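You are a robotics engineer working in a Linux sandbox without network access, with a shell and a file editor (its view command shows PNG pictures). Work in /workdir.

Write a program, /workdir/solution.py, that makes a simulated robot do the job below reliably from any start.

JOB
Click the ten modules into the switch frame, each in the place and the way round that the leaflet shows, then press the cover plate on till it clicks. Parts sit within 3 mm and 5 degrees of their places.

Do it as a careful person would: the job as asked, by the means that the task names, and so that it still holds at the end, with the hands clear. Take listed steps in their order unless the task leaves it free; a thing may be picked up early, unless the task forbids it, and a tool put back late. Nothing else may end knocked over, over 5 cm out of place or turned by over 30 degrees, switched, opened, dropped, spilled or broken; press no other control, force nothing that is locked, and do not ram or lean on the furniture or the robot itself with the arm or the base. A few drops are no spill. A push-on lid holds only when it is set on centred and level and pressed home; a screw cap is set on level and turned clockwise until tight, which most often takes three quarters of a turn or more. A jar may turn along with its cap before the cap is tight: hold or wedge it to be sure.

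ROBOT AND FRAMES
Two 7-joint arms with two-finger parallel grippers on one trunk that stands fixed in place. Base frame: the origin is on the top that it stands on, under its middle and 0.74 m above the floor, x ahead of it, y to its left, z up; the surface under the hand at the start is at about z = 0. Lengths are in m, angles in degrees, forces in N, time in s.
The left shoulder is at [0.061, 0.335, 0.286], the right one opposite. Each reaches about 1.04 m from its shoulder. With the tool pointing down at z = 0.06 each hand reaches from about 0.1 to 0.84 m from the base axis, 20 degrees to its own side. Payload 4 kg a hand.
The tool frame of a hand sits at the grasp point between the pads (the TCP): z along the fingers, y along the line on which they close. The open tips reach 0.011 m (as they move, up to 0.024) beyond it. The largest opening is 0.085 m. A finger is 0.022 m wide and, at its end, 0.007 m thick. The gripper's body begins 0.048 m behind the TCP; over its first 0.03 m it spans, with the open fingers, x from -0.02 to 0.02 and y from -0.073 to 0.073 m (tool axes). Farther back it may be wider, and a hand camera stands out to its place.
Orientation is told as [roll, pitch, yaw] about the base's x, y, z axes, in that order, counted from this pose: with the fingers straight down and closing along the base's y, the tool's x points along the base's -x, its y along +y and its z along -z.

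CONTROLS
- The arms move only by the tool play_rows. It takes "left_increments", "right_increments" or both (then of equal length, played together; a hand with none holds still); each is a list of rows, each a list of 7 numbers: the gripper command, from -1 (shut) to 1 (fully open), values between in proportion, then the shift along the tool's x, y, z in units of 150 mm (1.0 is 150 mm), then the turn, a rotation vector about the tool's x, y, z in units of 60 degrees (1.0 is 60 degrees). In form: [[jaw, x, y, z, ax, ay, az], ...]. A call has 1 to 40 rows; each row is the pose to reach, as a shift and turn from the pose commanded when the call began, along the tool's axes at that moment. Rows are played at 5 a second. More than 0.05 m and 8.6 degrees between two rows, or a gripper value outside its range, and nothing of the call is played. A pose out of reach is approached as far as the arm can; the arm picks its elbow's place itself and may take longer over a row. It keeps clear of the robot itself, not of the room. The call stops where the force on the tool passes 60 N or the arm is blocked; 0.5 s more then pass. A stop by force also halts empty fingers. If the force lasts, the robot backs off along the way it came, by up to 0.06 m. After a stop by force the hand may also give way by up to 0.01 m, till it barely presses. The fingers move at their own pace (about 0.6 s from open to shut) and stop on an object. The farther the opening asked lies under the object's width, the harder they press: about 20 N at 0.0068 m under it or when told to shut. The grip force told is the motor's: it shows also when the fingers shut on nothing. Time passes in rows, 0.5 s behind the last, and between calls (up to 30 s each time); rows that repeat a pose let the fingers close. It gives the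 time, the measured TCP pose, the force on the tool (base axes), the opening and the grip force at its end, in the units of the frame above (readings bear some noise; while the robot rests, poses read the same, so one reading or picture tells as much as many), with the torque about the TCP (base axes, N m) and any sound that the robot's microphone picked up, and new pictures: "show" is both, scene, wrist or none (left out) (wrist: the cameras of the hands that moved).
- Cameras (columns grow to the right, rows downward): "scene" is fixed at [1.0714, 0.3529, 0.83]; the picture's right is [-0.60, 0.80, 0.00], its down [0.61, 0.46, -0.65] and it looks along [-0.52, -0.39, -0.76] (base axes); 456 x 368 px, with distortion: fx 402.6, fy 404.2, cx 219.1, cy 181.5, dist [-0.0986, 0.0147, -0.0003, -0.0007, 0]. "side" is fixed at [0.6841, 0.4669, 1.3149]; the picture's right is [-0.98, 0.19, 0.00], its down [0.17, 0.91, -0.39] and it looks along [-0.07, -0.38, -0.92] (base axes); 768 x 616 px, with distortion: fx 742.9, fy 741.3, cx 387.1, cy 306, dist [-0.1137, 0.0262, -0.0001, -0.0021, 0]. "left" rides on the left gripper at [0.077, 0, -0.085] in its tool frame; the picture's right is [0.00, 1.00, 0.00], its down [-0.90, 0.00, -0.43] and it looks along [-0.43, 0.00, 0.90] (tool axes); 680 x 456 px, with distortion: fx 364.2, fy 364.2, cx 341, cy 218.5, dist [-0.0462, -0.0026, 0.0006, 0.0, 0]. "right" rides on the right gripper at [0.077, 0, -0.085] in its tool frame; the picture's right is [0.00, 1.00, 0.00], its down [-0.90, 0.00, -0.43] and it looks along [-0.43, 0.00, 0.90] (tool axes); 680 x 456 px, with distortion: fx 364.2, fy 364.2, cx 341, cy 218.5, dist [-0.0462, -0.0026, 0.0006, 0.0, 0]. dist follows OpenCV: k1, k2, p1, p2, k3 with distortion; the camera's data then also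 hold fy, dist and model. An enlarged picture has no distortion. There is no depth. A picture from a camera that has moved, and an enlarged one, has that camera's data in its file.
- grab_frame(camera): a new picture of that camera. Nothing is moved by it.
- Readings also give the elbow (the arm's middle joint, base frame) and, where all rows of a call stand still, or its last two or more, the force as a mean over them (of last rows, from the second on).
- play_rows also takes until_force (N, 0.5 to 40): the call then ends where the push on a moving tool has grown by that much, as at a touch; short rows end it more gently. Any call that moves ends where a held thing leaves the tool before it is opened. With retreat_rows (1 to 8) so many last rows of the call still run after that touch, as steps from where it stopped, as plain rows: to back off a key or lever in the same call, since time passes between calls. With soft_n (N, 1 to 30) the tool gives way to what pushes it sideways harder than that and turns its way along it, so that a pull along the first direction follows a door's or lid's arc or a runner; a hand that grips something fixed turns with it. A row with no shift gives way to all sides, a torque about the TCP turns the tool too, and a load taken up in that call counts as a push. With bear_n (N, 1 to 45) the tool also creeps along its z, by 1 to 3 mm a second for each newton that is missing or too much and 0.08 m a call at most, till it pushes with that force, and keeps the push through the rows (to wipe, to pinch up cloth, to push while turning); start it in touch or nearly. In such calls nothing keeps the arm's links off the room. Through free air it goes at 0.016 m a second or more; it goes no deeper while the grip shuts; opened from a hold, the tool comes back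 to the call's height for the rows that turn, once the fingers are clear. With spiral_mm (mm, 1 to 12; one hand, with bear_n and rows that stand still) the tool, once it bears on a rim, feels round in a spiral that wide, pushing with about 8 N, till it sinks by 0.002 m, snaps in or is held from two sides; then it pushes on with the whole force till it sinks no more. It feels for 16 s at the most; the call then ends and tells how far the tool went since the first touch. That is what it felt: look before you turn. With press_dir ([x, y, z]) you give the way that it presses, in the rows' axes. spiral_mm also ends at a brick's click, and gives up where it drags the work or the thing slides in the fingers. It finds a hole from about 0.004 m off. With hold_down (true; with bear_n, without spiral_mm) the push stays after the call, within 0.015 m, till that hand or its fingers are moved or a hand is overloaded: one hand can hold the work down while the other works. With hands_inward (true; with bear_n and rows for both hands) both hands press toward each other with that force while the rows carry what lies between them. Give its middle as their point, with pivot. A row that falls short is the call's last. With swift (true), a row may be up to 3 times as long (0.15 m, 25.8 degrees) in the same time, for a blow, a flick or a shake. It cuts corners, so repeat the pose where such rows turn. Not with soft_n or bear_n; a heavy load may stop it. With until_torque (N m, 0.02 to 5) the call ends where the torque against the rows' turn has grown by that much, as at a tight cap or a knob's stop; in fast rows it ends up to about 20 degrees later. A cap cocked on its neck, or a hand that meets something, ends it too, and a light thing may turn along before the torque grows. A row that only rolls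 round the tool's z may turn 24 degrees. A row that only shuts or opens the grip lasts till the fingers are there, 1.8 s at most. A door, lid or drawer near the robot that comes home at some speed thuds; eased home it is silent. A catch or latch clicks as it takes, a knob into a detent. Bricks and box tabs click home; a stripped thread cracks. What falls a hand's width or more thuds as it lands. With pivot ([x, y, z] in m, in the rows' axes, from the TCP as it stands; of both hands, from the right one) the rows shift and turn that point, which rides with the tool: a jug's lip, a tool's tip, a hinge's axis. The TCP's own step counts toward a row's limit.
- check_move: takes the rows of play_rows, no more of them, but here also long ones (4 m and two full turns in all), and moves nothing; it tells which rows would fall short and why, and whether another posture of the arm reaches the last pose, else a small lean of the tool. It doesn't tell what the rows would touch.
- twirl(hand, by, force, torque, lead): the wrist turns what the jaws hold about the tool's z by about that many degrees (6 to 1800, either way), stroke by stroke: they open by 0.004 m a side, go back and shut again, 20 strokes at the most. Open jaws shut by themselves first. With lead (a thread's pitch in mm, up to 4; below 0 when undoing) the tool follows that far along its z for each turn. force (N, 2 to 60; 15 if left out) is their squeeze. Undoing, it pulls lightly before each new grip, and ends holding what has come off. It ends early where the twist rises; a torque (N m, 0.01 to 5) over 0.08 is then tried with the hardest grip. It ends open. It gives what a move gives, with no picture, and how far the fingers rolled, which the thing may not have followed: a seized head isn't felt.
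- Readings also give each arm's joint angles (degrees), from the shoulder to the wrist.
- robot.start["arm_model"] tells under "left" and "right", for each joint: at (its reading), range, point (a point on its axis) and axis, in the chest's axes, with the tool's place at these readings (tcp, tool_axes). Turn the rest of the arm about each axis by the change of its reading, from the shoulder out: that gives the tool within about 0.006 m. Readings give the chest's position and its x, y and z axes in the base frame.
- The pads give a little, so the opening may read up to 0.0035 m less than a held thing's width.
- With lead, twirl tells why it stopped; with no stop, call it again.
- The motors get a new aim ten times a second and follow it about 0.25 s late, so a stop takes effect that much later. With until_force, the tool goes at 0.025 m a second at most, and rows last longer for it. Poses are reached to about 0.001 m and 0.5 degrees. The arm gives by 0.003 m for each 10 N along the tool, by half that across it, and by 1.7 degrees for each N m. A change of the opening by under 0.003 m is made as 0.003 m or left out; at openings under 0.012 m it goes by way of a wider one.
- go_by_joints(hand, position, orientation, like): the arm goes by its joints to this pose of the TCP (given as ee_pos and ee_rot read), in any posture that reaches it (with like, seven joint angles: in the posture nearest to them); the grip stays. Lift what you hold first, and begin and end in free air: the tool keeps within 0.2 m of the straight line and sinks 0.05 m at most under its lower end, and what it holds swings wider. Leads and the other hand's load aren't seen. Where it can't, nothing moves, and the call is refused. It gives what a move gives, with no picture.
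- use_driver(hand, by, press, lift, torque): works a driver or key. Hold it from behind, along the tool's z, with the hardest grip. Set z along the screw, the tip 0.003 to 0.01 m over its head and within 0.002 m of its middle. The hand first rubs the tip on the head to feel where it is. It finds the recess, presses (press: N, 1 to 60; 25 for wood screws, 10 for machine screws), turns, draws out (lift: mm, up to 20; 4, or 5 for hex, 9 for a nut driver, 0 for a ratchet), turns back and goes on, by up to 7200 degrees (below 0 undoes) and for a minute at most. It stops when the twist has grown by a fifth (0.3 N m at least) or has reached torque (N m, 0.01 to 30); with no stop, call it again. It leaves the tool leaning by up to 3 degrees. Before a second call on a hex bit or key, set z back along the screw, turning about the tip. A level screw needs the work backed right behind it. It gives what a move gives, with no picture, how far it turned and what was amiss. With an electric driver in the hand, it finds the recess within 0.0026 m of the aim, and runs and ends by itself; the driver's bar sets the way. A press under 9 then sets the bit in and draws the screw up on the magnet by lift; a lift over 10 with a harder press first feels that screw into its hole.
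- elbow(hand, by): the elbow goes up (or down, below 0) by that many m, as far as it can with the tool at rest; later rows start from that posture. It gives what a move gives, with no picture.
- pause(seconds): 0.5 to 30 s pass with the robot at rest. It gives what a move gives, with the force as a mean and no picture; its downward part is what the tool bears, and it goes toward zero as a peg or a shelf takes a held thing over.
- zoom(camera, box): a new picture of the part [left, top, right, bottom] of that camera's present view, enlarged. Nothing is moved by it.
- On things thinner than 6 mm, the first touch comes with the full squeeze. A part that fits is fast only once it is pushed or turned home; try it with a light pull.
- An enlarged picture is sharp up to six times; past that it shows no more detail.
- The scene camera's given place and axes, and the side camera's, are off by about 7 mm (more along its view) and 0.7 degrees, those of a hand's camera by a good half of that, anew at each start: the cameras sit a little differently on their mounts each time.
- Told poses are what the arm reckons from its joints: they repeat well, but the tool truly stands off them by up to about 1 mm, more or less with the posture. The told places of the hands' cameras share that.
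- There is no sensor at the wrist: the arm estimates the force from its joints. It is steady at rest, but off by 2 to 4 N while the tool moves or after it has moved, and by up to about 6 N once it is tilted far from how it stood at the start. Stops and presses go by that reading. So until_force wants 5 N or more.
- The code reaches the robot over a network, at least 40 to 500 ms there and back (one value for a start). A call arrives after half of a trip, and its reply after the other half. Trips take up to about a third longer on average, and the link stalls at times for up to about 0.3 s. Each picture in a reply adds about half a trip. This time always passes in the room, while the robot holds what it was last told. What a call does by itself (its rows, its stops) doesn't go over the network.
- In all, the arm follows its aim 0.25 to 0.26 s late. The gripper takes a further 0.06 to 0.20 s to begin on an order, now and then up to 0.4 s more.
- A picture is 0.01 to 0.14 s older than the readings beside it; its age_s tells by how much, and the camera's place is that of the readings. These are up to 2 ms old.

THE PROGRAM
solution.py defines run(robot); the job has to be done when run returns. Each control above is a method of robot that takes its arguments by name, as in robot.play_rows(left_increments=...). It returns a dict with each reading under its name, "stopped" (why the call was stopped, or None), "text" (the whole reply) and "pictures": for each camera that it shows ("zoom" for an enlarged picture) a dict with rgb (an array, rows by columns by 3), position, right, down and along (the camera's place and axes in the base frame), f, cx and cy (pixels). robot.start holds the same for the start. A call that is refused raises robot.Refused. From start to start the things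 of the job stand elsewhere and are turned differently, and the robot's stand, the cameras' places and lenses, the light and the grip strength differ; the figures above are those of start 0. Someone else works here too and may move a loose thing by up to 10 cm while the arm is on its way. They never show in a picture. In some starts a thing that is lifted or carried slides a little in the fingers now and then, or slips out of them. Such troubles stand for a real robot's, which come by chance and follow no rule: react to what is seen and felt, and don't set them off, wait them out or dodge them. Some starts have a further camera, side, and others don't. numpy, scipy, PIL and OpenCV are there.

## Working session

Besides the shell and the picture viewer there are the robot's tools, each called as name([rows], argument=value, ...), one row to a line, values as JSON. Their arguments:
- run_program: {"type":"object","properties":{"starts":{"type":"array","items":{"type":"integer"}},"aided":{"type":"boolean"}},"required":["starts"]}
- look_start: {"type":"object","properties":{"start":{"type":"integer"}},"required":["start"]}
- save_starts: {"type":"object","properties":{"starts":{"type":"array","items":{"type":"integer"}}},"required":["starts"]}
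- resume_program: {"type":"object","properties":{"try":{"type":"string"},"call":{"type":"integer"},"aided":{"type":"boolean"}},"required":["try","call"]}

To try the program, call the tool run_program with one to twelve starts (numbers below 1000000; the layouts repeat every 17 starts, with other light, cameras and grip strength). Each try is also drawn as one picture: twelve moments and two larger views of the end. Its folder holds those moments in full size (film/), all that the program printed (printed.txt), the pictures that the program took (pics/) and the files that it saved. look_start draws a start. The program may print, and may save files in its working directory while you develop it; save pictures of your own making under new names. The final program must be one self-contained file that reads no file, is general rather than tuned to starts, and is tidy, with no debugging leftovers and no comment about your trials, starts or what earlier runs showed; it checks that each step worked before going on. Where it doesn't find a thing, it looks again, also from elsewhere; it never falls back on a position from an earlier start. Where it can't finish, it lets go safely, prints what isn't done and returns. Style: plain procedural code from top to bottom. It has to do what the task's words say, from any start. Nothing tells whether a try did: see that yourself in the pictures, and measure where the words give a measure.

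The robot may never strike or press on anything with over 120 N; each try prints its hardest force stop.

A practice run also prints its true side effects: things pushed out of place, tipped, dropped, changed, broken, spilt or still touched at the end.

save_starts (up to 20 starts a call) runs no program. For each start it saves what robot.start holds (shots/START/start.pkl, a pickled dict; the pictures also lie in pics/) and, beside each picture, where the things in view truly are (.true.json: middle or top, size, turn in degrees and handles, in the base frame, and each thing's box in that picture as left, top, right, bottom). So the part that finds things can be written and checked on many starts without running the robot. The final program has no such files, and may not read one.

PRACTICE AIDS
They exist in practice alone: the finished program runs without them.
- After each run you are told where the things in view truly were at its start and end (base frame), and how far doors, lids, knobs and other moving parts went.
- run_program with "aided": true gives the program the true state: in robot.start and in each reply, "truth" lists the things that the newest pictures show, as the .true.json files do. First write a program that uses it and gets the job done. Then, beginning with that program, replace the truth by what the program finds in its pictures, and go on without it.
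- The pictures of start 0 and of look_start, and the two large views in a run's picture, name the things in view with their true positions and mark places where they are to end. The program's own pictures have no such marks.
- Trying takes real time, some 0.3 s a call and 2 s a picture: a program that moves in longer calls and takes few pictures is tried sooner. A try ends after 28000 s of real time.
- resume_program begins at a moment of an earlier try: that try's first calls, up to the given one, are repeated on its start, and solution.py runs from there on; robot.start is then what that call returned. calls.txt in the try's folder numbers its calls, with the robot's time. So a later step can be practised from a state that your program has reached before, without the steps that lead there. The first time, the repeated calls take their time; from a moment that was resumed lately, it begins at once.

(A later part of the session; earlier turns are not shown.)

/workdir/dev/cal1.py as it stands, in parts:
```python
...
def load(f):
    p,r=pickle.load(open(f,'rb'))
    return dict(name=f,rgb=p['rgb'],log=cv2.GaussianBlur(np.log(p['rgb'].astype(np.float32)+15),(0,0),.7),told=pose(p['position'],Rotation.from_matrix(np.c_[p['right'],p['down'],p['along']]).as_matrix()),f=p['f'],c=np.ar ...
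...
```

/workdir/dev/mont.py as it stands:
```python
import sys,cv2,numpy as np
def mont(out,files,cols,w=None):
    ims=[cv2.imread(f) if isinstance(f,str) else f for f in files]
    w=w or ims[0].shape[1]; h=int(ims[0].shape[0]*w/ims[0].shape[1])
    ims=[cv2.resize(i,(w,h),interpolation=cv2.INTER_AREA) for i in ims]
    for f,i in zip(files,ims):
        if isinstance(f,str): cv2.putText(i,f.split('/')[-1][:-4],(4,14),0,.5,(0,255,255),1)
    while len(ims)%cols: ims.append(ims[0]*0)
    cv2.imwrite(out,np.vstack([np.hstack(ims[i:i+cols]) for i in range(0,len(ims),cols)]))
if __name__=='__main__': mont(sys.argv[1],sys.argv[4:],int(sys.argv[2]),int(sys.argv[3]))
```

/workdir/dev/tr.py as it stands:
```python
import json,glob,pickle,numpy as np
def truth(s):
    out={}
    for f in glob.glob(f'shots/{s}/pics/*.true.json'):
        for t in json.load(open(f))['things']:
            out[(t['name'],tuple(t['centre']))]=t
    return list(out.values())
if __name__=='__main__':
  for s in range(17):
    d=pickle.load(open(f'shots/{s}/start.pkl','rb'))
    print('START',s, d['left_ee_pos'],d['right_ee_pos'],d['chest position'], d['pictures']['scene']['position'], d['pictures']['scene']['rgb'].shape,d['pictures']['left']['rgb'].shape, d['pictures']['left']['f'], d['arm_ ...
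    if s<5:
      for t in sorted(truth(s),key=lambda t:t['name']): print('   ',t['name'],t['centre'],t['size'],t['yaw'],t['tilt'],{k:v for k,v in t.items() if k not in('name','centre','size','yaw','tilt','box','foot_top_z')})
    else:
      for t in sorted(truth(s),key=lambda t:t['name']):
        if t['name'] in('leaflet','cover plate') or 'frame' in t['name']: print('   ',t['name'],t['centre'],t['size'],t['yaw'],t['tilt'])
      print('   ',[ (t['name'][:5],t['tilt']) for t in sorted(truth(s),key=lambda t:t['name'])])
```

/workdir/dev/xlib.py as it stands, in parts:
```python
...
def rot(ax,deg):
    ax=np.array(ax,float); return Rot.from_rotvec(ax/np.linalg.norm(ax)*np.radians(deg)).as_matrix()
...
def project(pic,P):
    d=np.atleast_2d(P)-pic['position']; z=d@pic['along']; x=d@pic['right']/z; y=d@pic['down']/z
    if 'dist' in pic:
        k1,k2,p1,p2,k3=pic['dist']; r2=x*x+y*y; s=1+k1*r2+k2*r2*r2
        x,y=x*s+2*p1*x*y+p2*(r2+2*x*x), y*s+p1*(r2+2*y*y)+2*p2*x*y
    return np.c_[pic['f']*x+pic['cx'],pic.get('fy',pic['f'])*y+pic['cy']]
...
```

View /workdir/view/a.png

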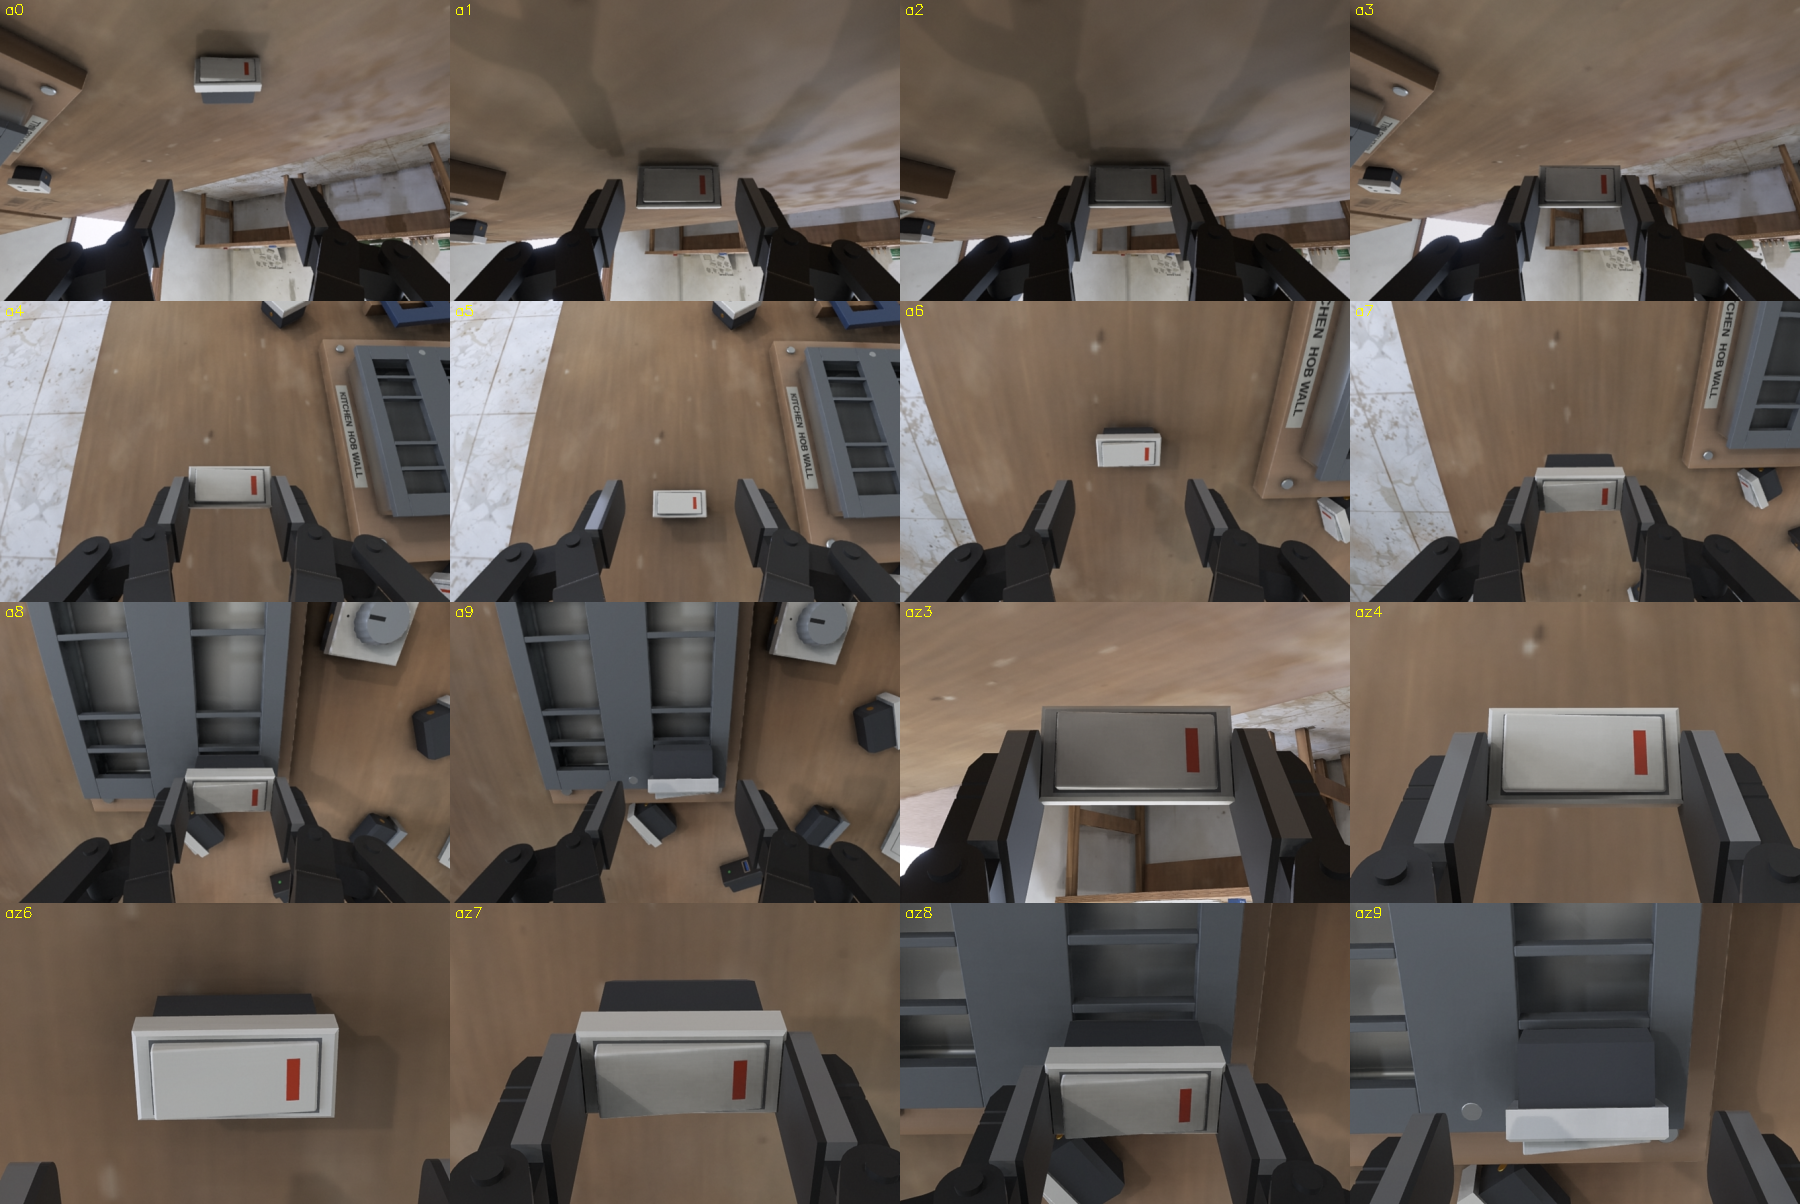

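```bash
cd /workdir; cat > dev/col.py <<'E'
import cv2,numpy as np,pickle
from mont import mont
def chroma(rgb):
    L=np.log(cv2.GaussianBlur(rgb.astype(np.float32),(0,0),1)+6)
    return np.dstack([L[...,0]-L[...,2],L[...,1]-(L[...,0]+L[...,2])/2])
ims=[]
for s,c in [(17,'left'),(18,'left'),(33,'left'),(50,'right'),(54321,'left'),(1,'left'),(9,'right'),(1002,'left'),(4,'left'),(2,'scene'),(13,'scene'),(16,'scene')]:
    rgb=pickle.load(open(f'shots/{s}/start.pkl','rb'))['pictures'][c]['rgb']; ch=chroma(rgb)
    a=ch[...,0]; sel=(a>np.percentile(a,75))&(a<np.percentile(a,97)); w=np.median(ch[sel],0)
    br=rgb.sum(2)>np.percentile(rgb.sum(2),97)
    print(s,c,'wood',w.round(2),'bright',np.median(ch[br],0).round(2),'woodrgb',np.median(rgb[sel],0))
    d=np.linalg.norm((ch-w)*[1,2],axis=2)
    ims.append(cv2.applyColorMap(np.clip(d*400,0,255).astype(np.uint8),cv2.COLORMAP_TURBO))
mont('view/a.png',ims,4,450)
E
python3 dev/col.py
```

```text
17 left wood [0.62 0.04] bright [0.1  0.01] woodrgb [88. 65. 44.]
18 left wood [0.43 0.01] bright [0.01 0.01] woodrgb [127. 103.  81.]
33 left wood [0.41 0.01] bright [0.01 0.01] woodrgb [116.  94.  75.]
50 right wood [0.54 0.02] bright [0.18 0.02] woodrgb [119.  91.  66.]
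54321 left wood [0.52 0.01] bright [ 0.05 -0.  ] woodrgb [96. 73. 54.]
1 left wood [ 0.46 -0.02] bright [-0.02 -0.03] woodrgb [113.  87.  70.]
9 right wood [0.36 0.03] bright [-0.07  0.02] woodrgb [87. 74. 58.]
1002 left wood [0.52 0.03] bright [0.09 0.02] woodrgb [136. 107.  78.]
4 left wood [0.49 0.02] bright [0.03 0.01] woodrgb [132. 105.  79.]
2 scene wood [0.55 0.03] bright [0.12 0.02] woodrgb [148. 115.  83.]
13 scene wood [0.4  0.02] bright [-0.03  0.01] woodrgb [127. 105.  83.]
16 scene wood [0.51 0.01] bright [ 0.09 -0.  ] woodrgb [114.  88.  65.]
```

View /workdir/view/a.png

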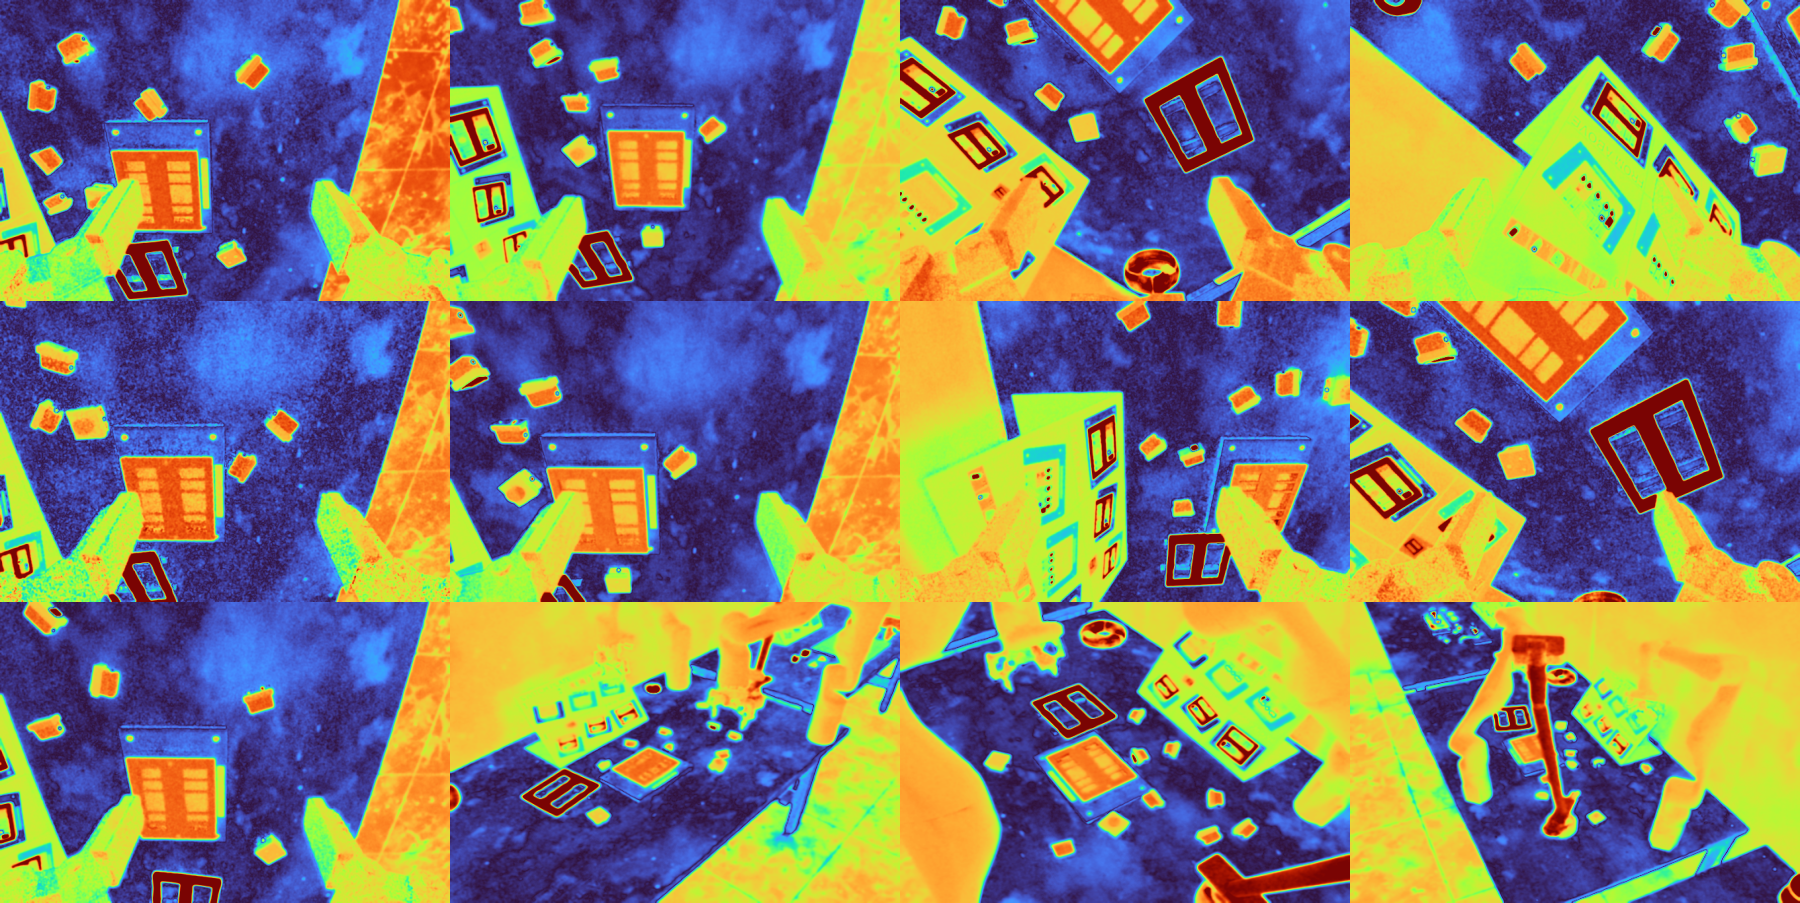

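```bash
cd /workdir; cat > dev/leaf.py <<'E'
from xlib import *
from tr import truth
from mont import mont
ims=[]
for s,c in [(0,'side'),(12,'side'),(50,'right'),(9,'right'),(13,'scene'),(16,'scene')]:
    pic=pickle.load(open(f'shots/{s}/start.pkl','rb'))['pictures'][c]
    t=[t for t in truth(s) if t['name']=='leaflet'][0]; R=rot([0,0,1],t['yaw']); o=np.array(t['centre'])*[1,1,0]
    im=pic['rgb'][:,:,::-1].copy()
    def line(a,b,col):
        uv=project(pic,np.linspace(a,b,30))
        for u in uv: cv2.circle(im,tuple(int(x) for x in u.round()),1,col,-1)
    C=[o+R@p for p in ([-.21,-.0965,0],[.21,-.0965,0],[.21,.035,.265],[-.21,.035,.265])]
    for i in range(4): line(C[i],C[(i+1)%4],(0,0,255))
    for x in(-.21,.21): line(o+R@[x,.0965,0],o+R@[x,.035,.265],(255,0,0))
    if s!=16: line([0,-.45,0],[1.2,-.45,0],(0,255,0))
    for z in (0,.1):
        for a,b in(([.05,.05,z],[.05,-.05,z]),([.05,.05,z],[-.05,.05,z]),([.05,-.05,z],[-.05,-.05,z])): line(a,b,(0,255,255))
    line([0,0,.1],[-.15,0,.9],(255,0,255))
    ims.append(im)
mont('view/a.png',ims,3,620)
E
python3 dev/leaf.py
```

```text
Traceback (most recent call last):
  File "/workdir/dev/leaf.py", line 18, in <module>
    line([0,0,.1],[-.15,0,.9],(255,0,255))
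    ~~~~^^^^^^^^^^^^^^^^^^^^^^^^^^^^^^^^^^
  File "/workdir/dev/leaf.py", line 11, in line
    for u in uv: cv2.circle(im,tuple(int(x) for x in u.round()),1,col,-1)
                 ~~~~~~~~~~^^^^^^^^^^^^^^^^^^^^^^^^^^^^^^^^^^^^^^^^^^^^^^
cv2.error: OpenCV(4.12.0) :-1: error: (-5:Bad argument) in function 'circle'
> Overload resolution failed:
>  - Can't parse 'center'. Sequence item with index 0 has a wrong type
>  - Can't parse 'center'. Sequence item with index 0 has a wrong type
```

View /workdir/view/a.png

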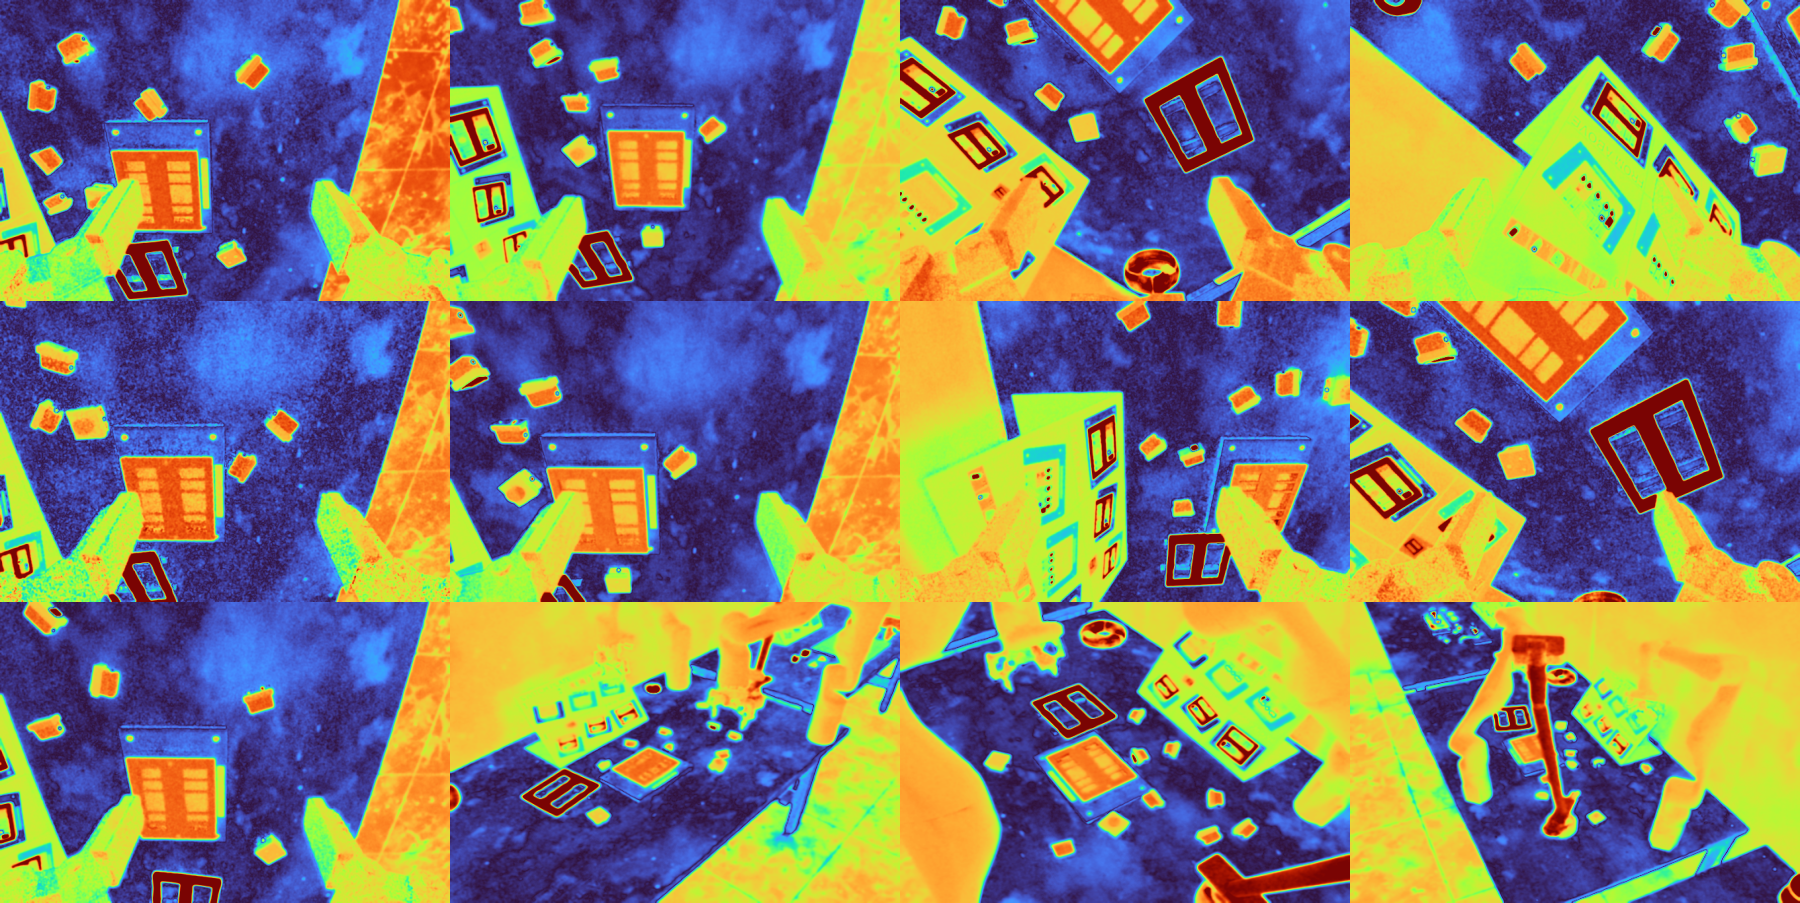

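```bash
cd /workdir && ls && ls dev src runs && cat src/10_geom.py && cat dev/xlib.py && cat dev/xkin.py
```

```text
dev
pics
runs
shots
solution.py
src
start0
view
dev:
cal1.py
cal2.py
col.py
kin0.py
leaf.py
mont.py
prof.py
rect.py
tr.py
xkin.py
xlib.py

runs:
002_start0
003_start0
005_start0
006_start0
007_start0

src:
10_geom.py
# ---------------------------------------------------------------- poses

def turn(axis, degrees):
    """Rotation matrix about an axis."""
    axis = np.asarray(axis, float)
    return Rotation.from_rotvec(axis / np.linalg.norm(axis) * np.radians(degrees)).as_matrix()


def pose(position=(0, 0, 0), axes=np.eye(3)):
    result = np.eye(4)
    result[:3, :3], result[:3, 3] = axes, position
    return result


def flat_pose(x, y, z, yaw):
    return pose((x, y, z), turn(Z, yaw))


def apply(T, points):
    return np.asarray(points) @ T[:3, :3].T + T[:3, 3]


def shifted(T, shift):
    return pose(T[:3, 3] + shift, T[:3, :3])


def nudged(T, step):
    """T shifted by step[:3] and turned about its own origin by the rotation vector step[3:]."""
    return pose(T[:3, 3] + step[:3], Rotation.from_rotvec(step[3:]).as_matrix() @ T[:3, :3])


def apart(A, B):
    """Distance and angle between two poses."""
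    angle = Rotation.from_matrix(A[:3, :3].T @ B[:3, :3]).magnitude()
    return np.linalg.norm(A[:3, 3] - B[:3, 3]), np.degrees(angle)


def heading(direction):
    return np.degrees(np.arctan2(direction[1], direction[0]))


def grid(*ranges):
    return np.stack(np.meshgrid(*ranges, indexing="ij"), -1).reshape(-1, len(ranges))


# ---------------------------------------------------------------- shapes

def ring(z, half_x, half_y, x=0, y=0):
    """Corners in m of a level rectangle given in mm."""
    return np.array([[x + a * half_x, y + b * half_y, z] for a, b in ((1, 1), (-1, 1), (-1, -1), (1, -1))]) * MM


def outline(corners):
    return list(zip(corners, np.roll(corners, -1, 0)))


def loft_edges(rings):
    edges = [edge for corners in rings for edge in outline(corners)]
    return edges + [edge for low, high in zip(rings, rings[1:]) for edge in zip(low, high)]


def make_shape(edges, solids, spacing):
    """A shape is a set of points along its edges, and the convex solids that can hide them."""
    points, tangents = [], []
    for a, b in edges:
        length = np.linalg.norm(b - a)
        count = int(length / spacing)
        for k in range(count if count > 1 else 0):
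            points.append(a + (b - a) * (k + 1) / (count + 1))
            tangents.append((b - a) / length)
    corners = [np.vstack(solid) for solid in solids]
    planes = [np.unique(ConvexHull(c).equations.round(6), axis=0) for c in corners]
    return {"points": np.array(points), "tangents": np.array(tangents), "corners": corners, "planes": planes}


def hidden(points, eye, shape, T):
    """Which points the shape, standing at T, hides from the eye."""
    back = np.linalg.inv(T)
    eye = apply(back, eye)
    rays = apply(back, points) - eye
    result = np.zeros(len(points), bool)
    for planes in shape["planes"]:
        rate = rays @ planes[:, :3].T
        cross = -(planes[:, :3] @ eye + planes[:, 3] + 0.1 * MM) / np.where(np.abs(rate) < 1e-9, 1e-9, rate)
        enter = np.where(rate <= -1e-9, cross, 0).max(1)
        leave = np.where(rate > -1e-9, cross, 1).min(1)
        result |= enter < np.minimum(leave, 1)
    return result
import numpy as np, cv2, pickle
from scipy.spatial.transform import Rotation as Rot
R0=np.diag([-1.,1,-1])
ST={'jaw':{'left':1.,'right':1.}}
def rot(ax,deg):
    ax=np.array(ax,float); return Rot.from_rotvec(ax/np.linalg.norm(ax)*np.radians(deg)).as_matrix()
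def ori(yaw=0,pitch=0): return rot([0,0,1],yaw)@rot([0,1,0],pitch)@R0
def pose(h):
    r=ST['r']; return np.array(r[h+'_ee_pos']), Rot.from_euler('xyz',r[h+'_ee_rot'],degrees=True).as_matrix()@R0
def keep(r): ST['r']=r; return r
def move(robot,h,p=None,R=None,jaw=None,step=0.04,turn=8,hold=0,**kw):
    p0,Rc=pose(h)
    p=p0 if p is None else np.array(p,float); R=Rc if R is None else R
    if jaw is not None: ST['jaw'][h]=jaw
    d=Rc.T@(p-p0); w=Rot.from_matrix(Rc.T@R).as_rotvec(degrees=True)
    n=int(max(1,np.ceil(np.linalg.norm(d)/step),np.ceil(np.linalg.norm(w)/turn)))
    n=min(n,40-hold)
    rows=[[ST['jaw'][h],*(d*k/n/.15),*(w*k/n/60)] for k in list(range(1,n+1))+[n]*hold]
    r=keep(robot.play_rows(**{h+'_increments':[[float(x) for x in q] for q in rows]},**kw))
    p1,R1=pose(h)
    print(h,'to',np.round(p,4),'err',np.round((p1-p)*1e3,1),round(np.degrees(Rot.from_matrix(R1.T@R).magnitude()),2),'J',r[h+'_joint angles'],'F',r[h+'_contact_force'],'gap',r[h+'_finger_gap'],r['stopped'])
    return r
def project(pic,P):
    d=np.atleast_2d(P)-pic['position']; z=d@pic['along']; x=d@pic['right']/z; y=d@pic['down']/z
    if 'dist' in pic:
        k1,k2,p1,p2,k3=pic['dist']; r2=x*x+y*y; s=1+k1*r2+k2*r2*r2
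        x,y=x*s+2*p1*x*y+p2*(r2+2*x*x), y*s+p1*(r2+2*y*y)+2*p2*x*y
    return np.c_[pic['f']*x+pic['cx'],pic.get('fy',pic['f'])*y+pic['cy']]
def save(name,pic):
    cv2.imwrite(name+'.png', pic['rgb'][:,:,::-1])
    pickle.dump((pic,{k:v for k,v in ST['r'].items() if k not in('pictures',)}),open(name+'.pkl','wb'))
def grab(robot,cam,name):
    p=robot.grab_frame(camera=cam)['pictures'][cam]; ST[cam]=p; save(name,p); return p
def zoomat(robot,cam,P,rad,name):
    pic=ST[cam]; c=project(pic,P)[0]; z=(np.array(P)-pic['position'])@pic['along']; r=rad/z*pic['f']
    H,W=pic['rgb'].shape[:2]
    box=[max(0,c[0]-r),max(0,c[1]-r),min(W,c[0]+r),min(H,c[1]+r)]
    try: p=robot.zoom(camera=cam,box=[int(b) for b in box])['pictures']['zoom']; save(name,p); return p
    except robot.Refused as e: print('refused',name,e)
def lookpose(P,dist,yaw,pitch):
    R=ori(yaw,pitch); al=R@np.array([-.43,0,.9028]); 
    return np.array(P)-al*dist-R@np.array([.077,0,-.085]),R
ARM={}
def load_arm(start):
    for h in('left','right'):
        m=start['arm_model'][h]; P=np.array(m['point']+[m['tcp']]); A=np.array(m['axis']); T=np.array(m['tool_axes']).T
        for i in range(7):
            R=rot(A[i],-m['at'][i]); P[i+1:]=(P[i+1:]-P[i])@R.T+P[i]; A[i+1:]=A[i+1:]@R.T; T=R@T
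        ARM[h]=dict(P=P+start['chest position'],A=np.round(A),T=np.round(T),lim=np.array(m['range']),sg=np.round(A).sum(1))
def postures(h,p,R):
    a=ARM[h]; P=a['P']; S=np.array([P[0,0],P[0,1],P[1,2]]); l1,l2,l3=P[3,2]-P[1,2],P[5,2]-P[3,2],P[7,2]-P[5,2]
    d=p-l3*R[:,2]-S; n=np.linalg.norm(d)
    if n>l1+l2-.004 or n<.2: return np.zeros((0,7))
    u=d/n; v=np.array([0,0,1.])-u*u[2]; v/=np.linalg.norm(v); w=np.cross(u,v)
    c=(l1*l1+n*n-l2*l2)/(2*n); psi=np.radians(np.arange(-90,91,10.))[:,None]
    E=c*u+np.sqrt(l1*l1-c*c)*(np.cos(psi)*v+np.sin(psi)*w)
    zu=E/l1; zf=(d-E)/l2; y=np.cross(zu,zf); y/=np.linalg.norm(y,axis=1)[:,None]
    U=np.stack([np.cross(y,zu),y,zu],2); F=np.stack([np.cross(y,zf),y,zf],2)
    s=Rot.from_matrix(U).as_euler('ZYZ',degrees=True); t=Rot.from_matrix(F.transpose(0,2,1)@R@a['T'].T).as_euler('ZYZ',degrees=True)
    e=np.degrees(np.arccos(np.sum(zu*zf,1)))[:,None]
    fl=lambda x:x*[1,-1,1]+[180,0,180]
    Q=np.vstack([np.hstack([i,e,j]) for i in(s,fl(s)) for j in(t,fl(t))])*a['sg']
    Q=(Q+180)%360-180
    return Q[np.all((Q>a['lim'][:,0]+6)&(Q<a['lim'][:,1]-6),1)]
def go(robot,h,p,R):
    p=np.array(p,float); Q=postures(h,p,R); q0=np.array(ST['r'][h+'_joint angles'])
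    if not len(Q): print('no posture',p); return None
    el=np.cos(np.radians(Q[:,1]))
    q=Q[np.argmin(np.abs(Q-q0).sum(1)*.2-300*el)]
    t=ST['r']['t']
    try: r=keep(robot.go_by_joints(hand=h,position=[float(x) for x in p],orientation=[float(x) for x in Rot.from_matrix(R@R0).as_euler('xyz',degrees=True)],like=[float(x) for x in q]))
    except robot.Refused as e: print('REFUSED',e); return None
    p1,R1=pose(h)
    print(h,'go',np.round(p,3),'dt',round(r['t']-t,1),'dq',np.abs(q-q0).max().round(),'err',np.round((p1-p)*1e3,1),round(np.degrees(Rot.from_matrix(R1.T@R).magnitude()),2),'dJ',np.round(r[h+'_joint angles']-q,0),'q',q.round(),r['stopped'])
    return r
```

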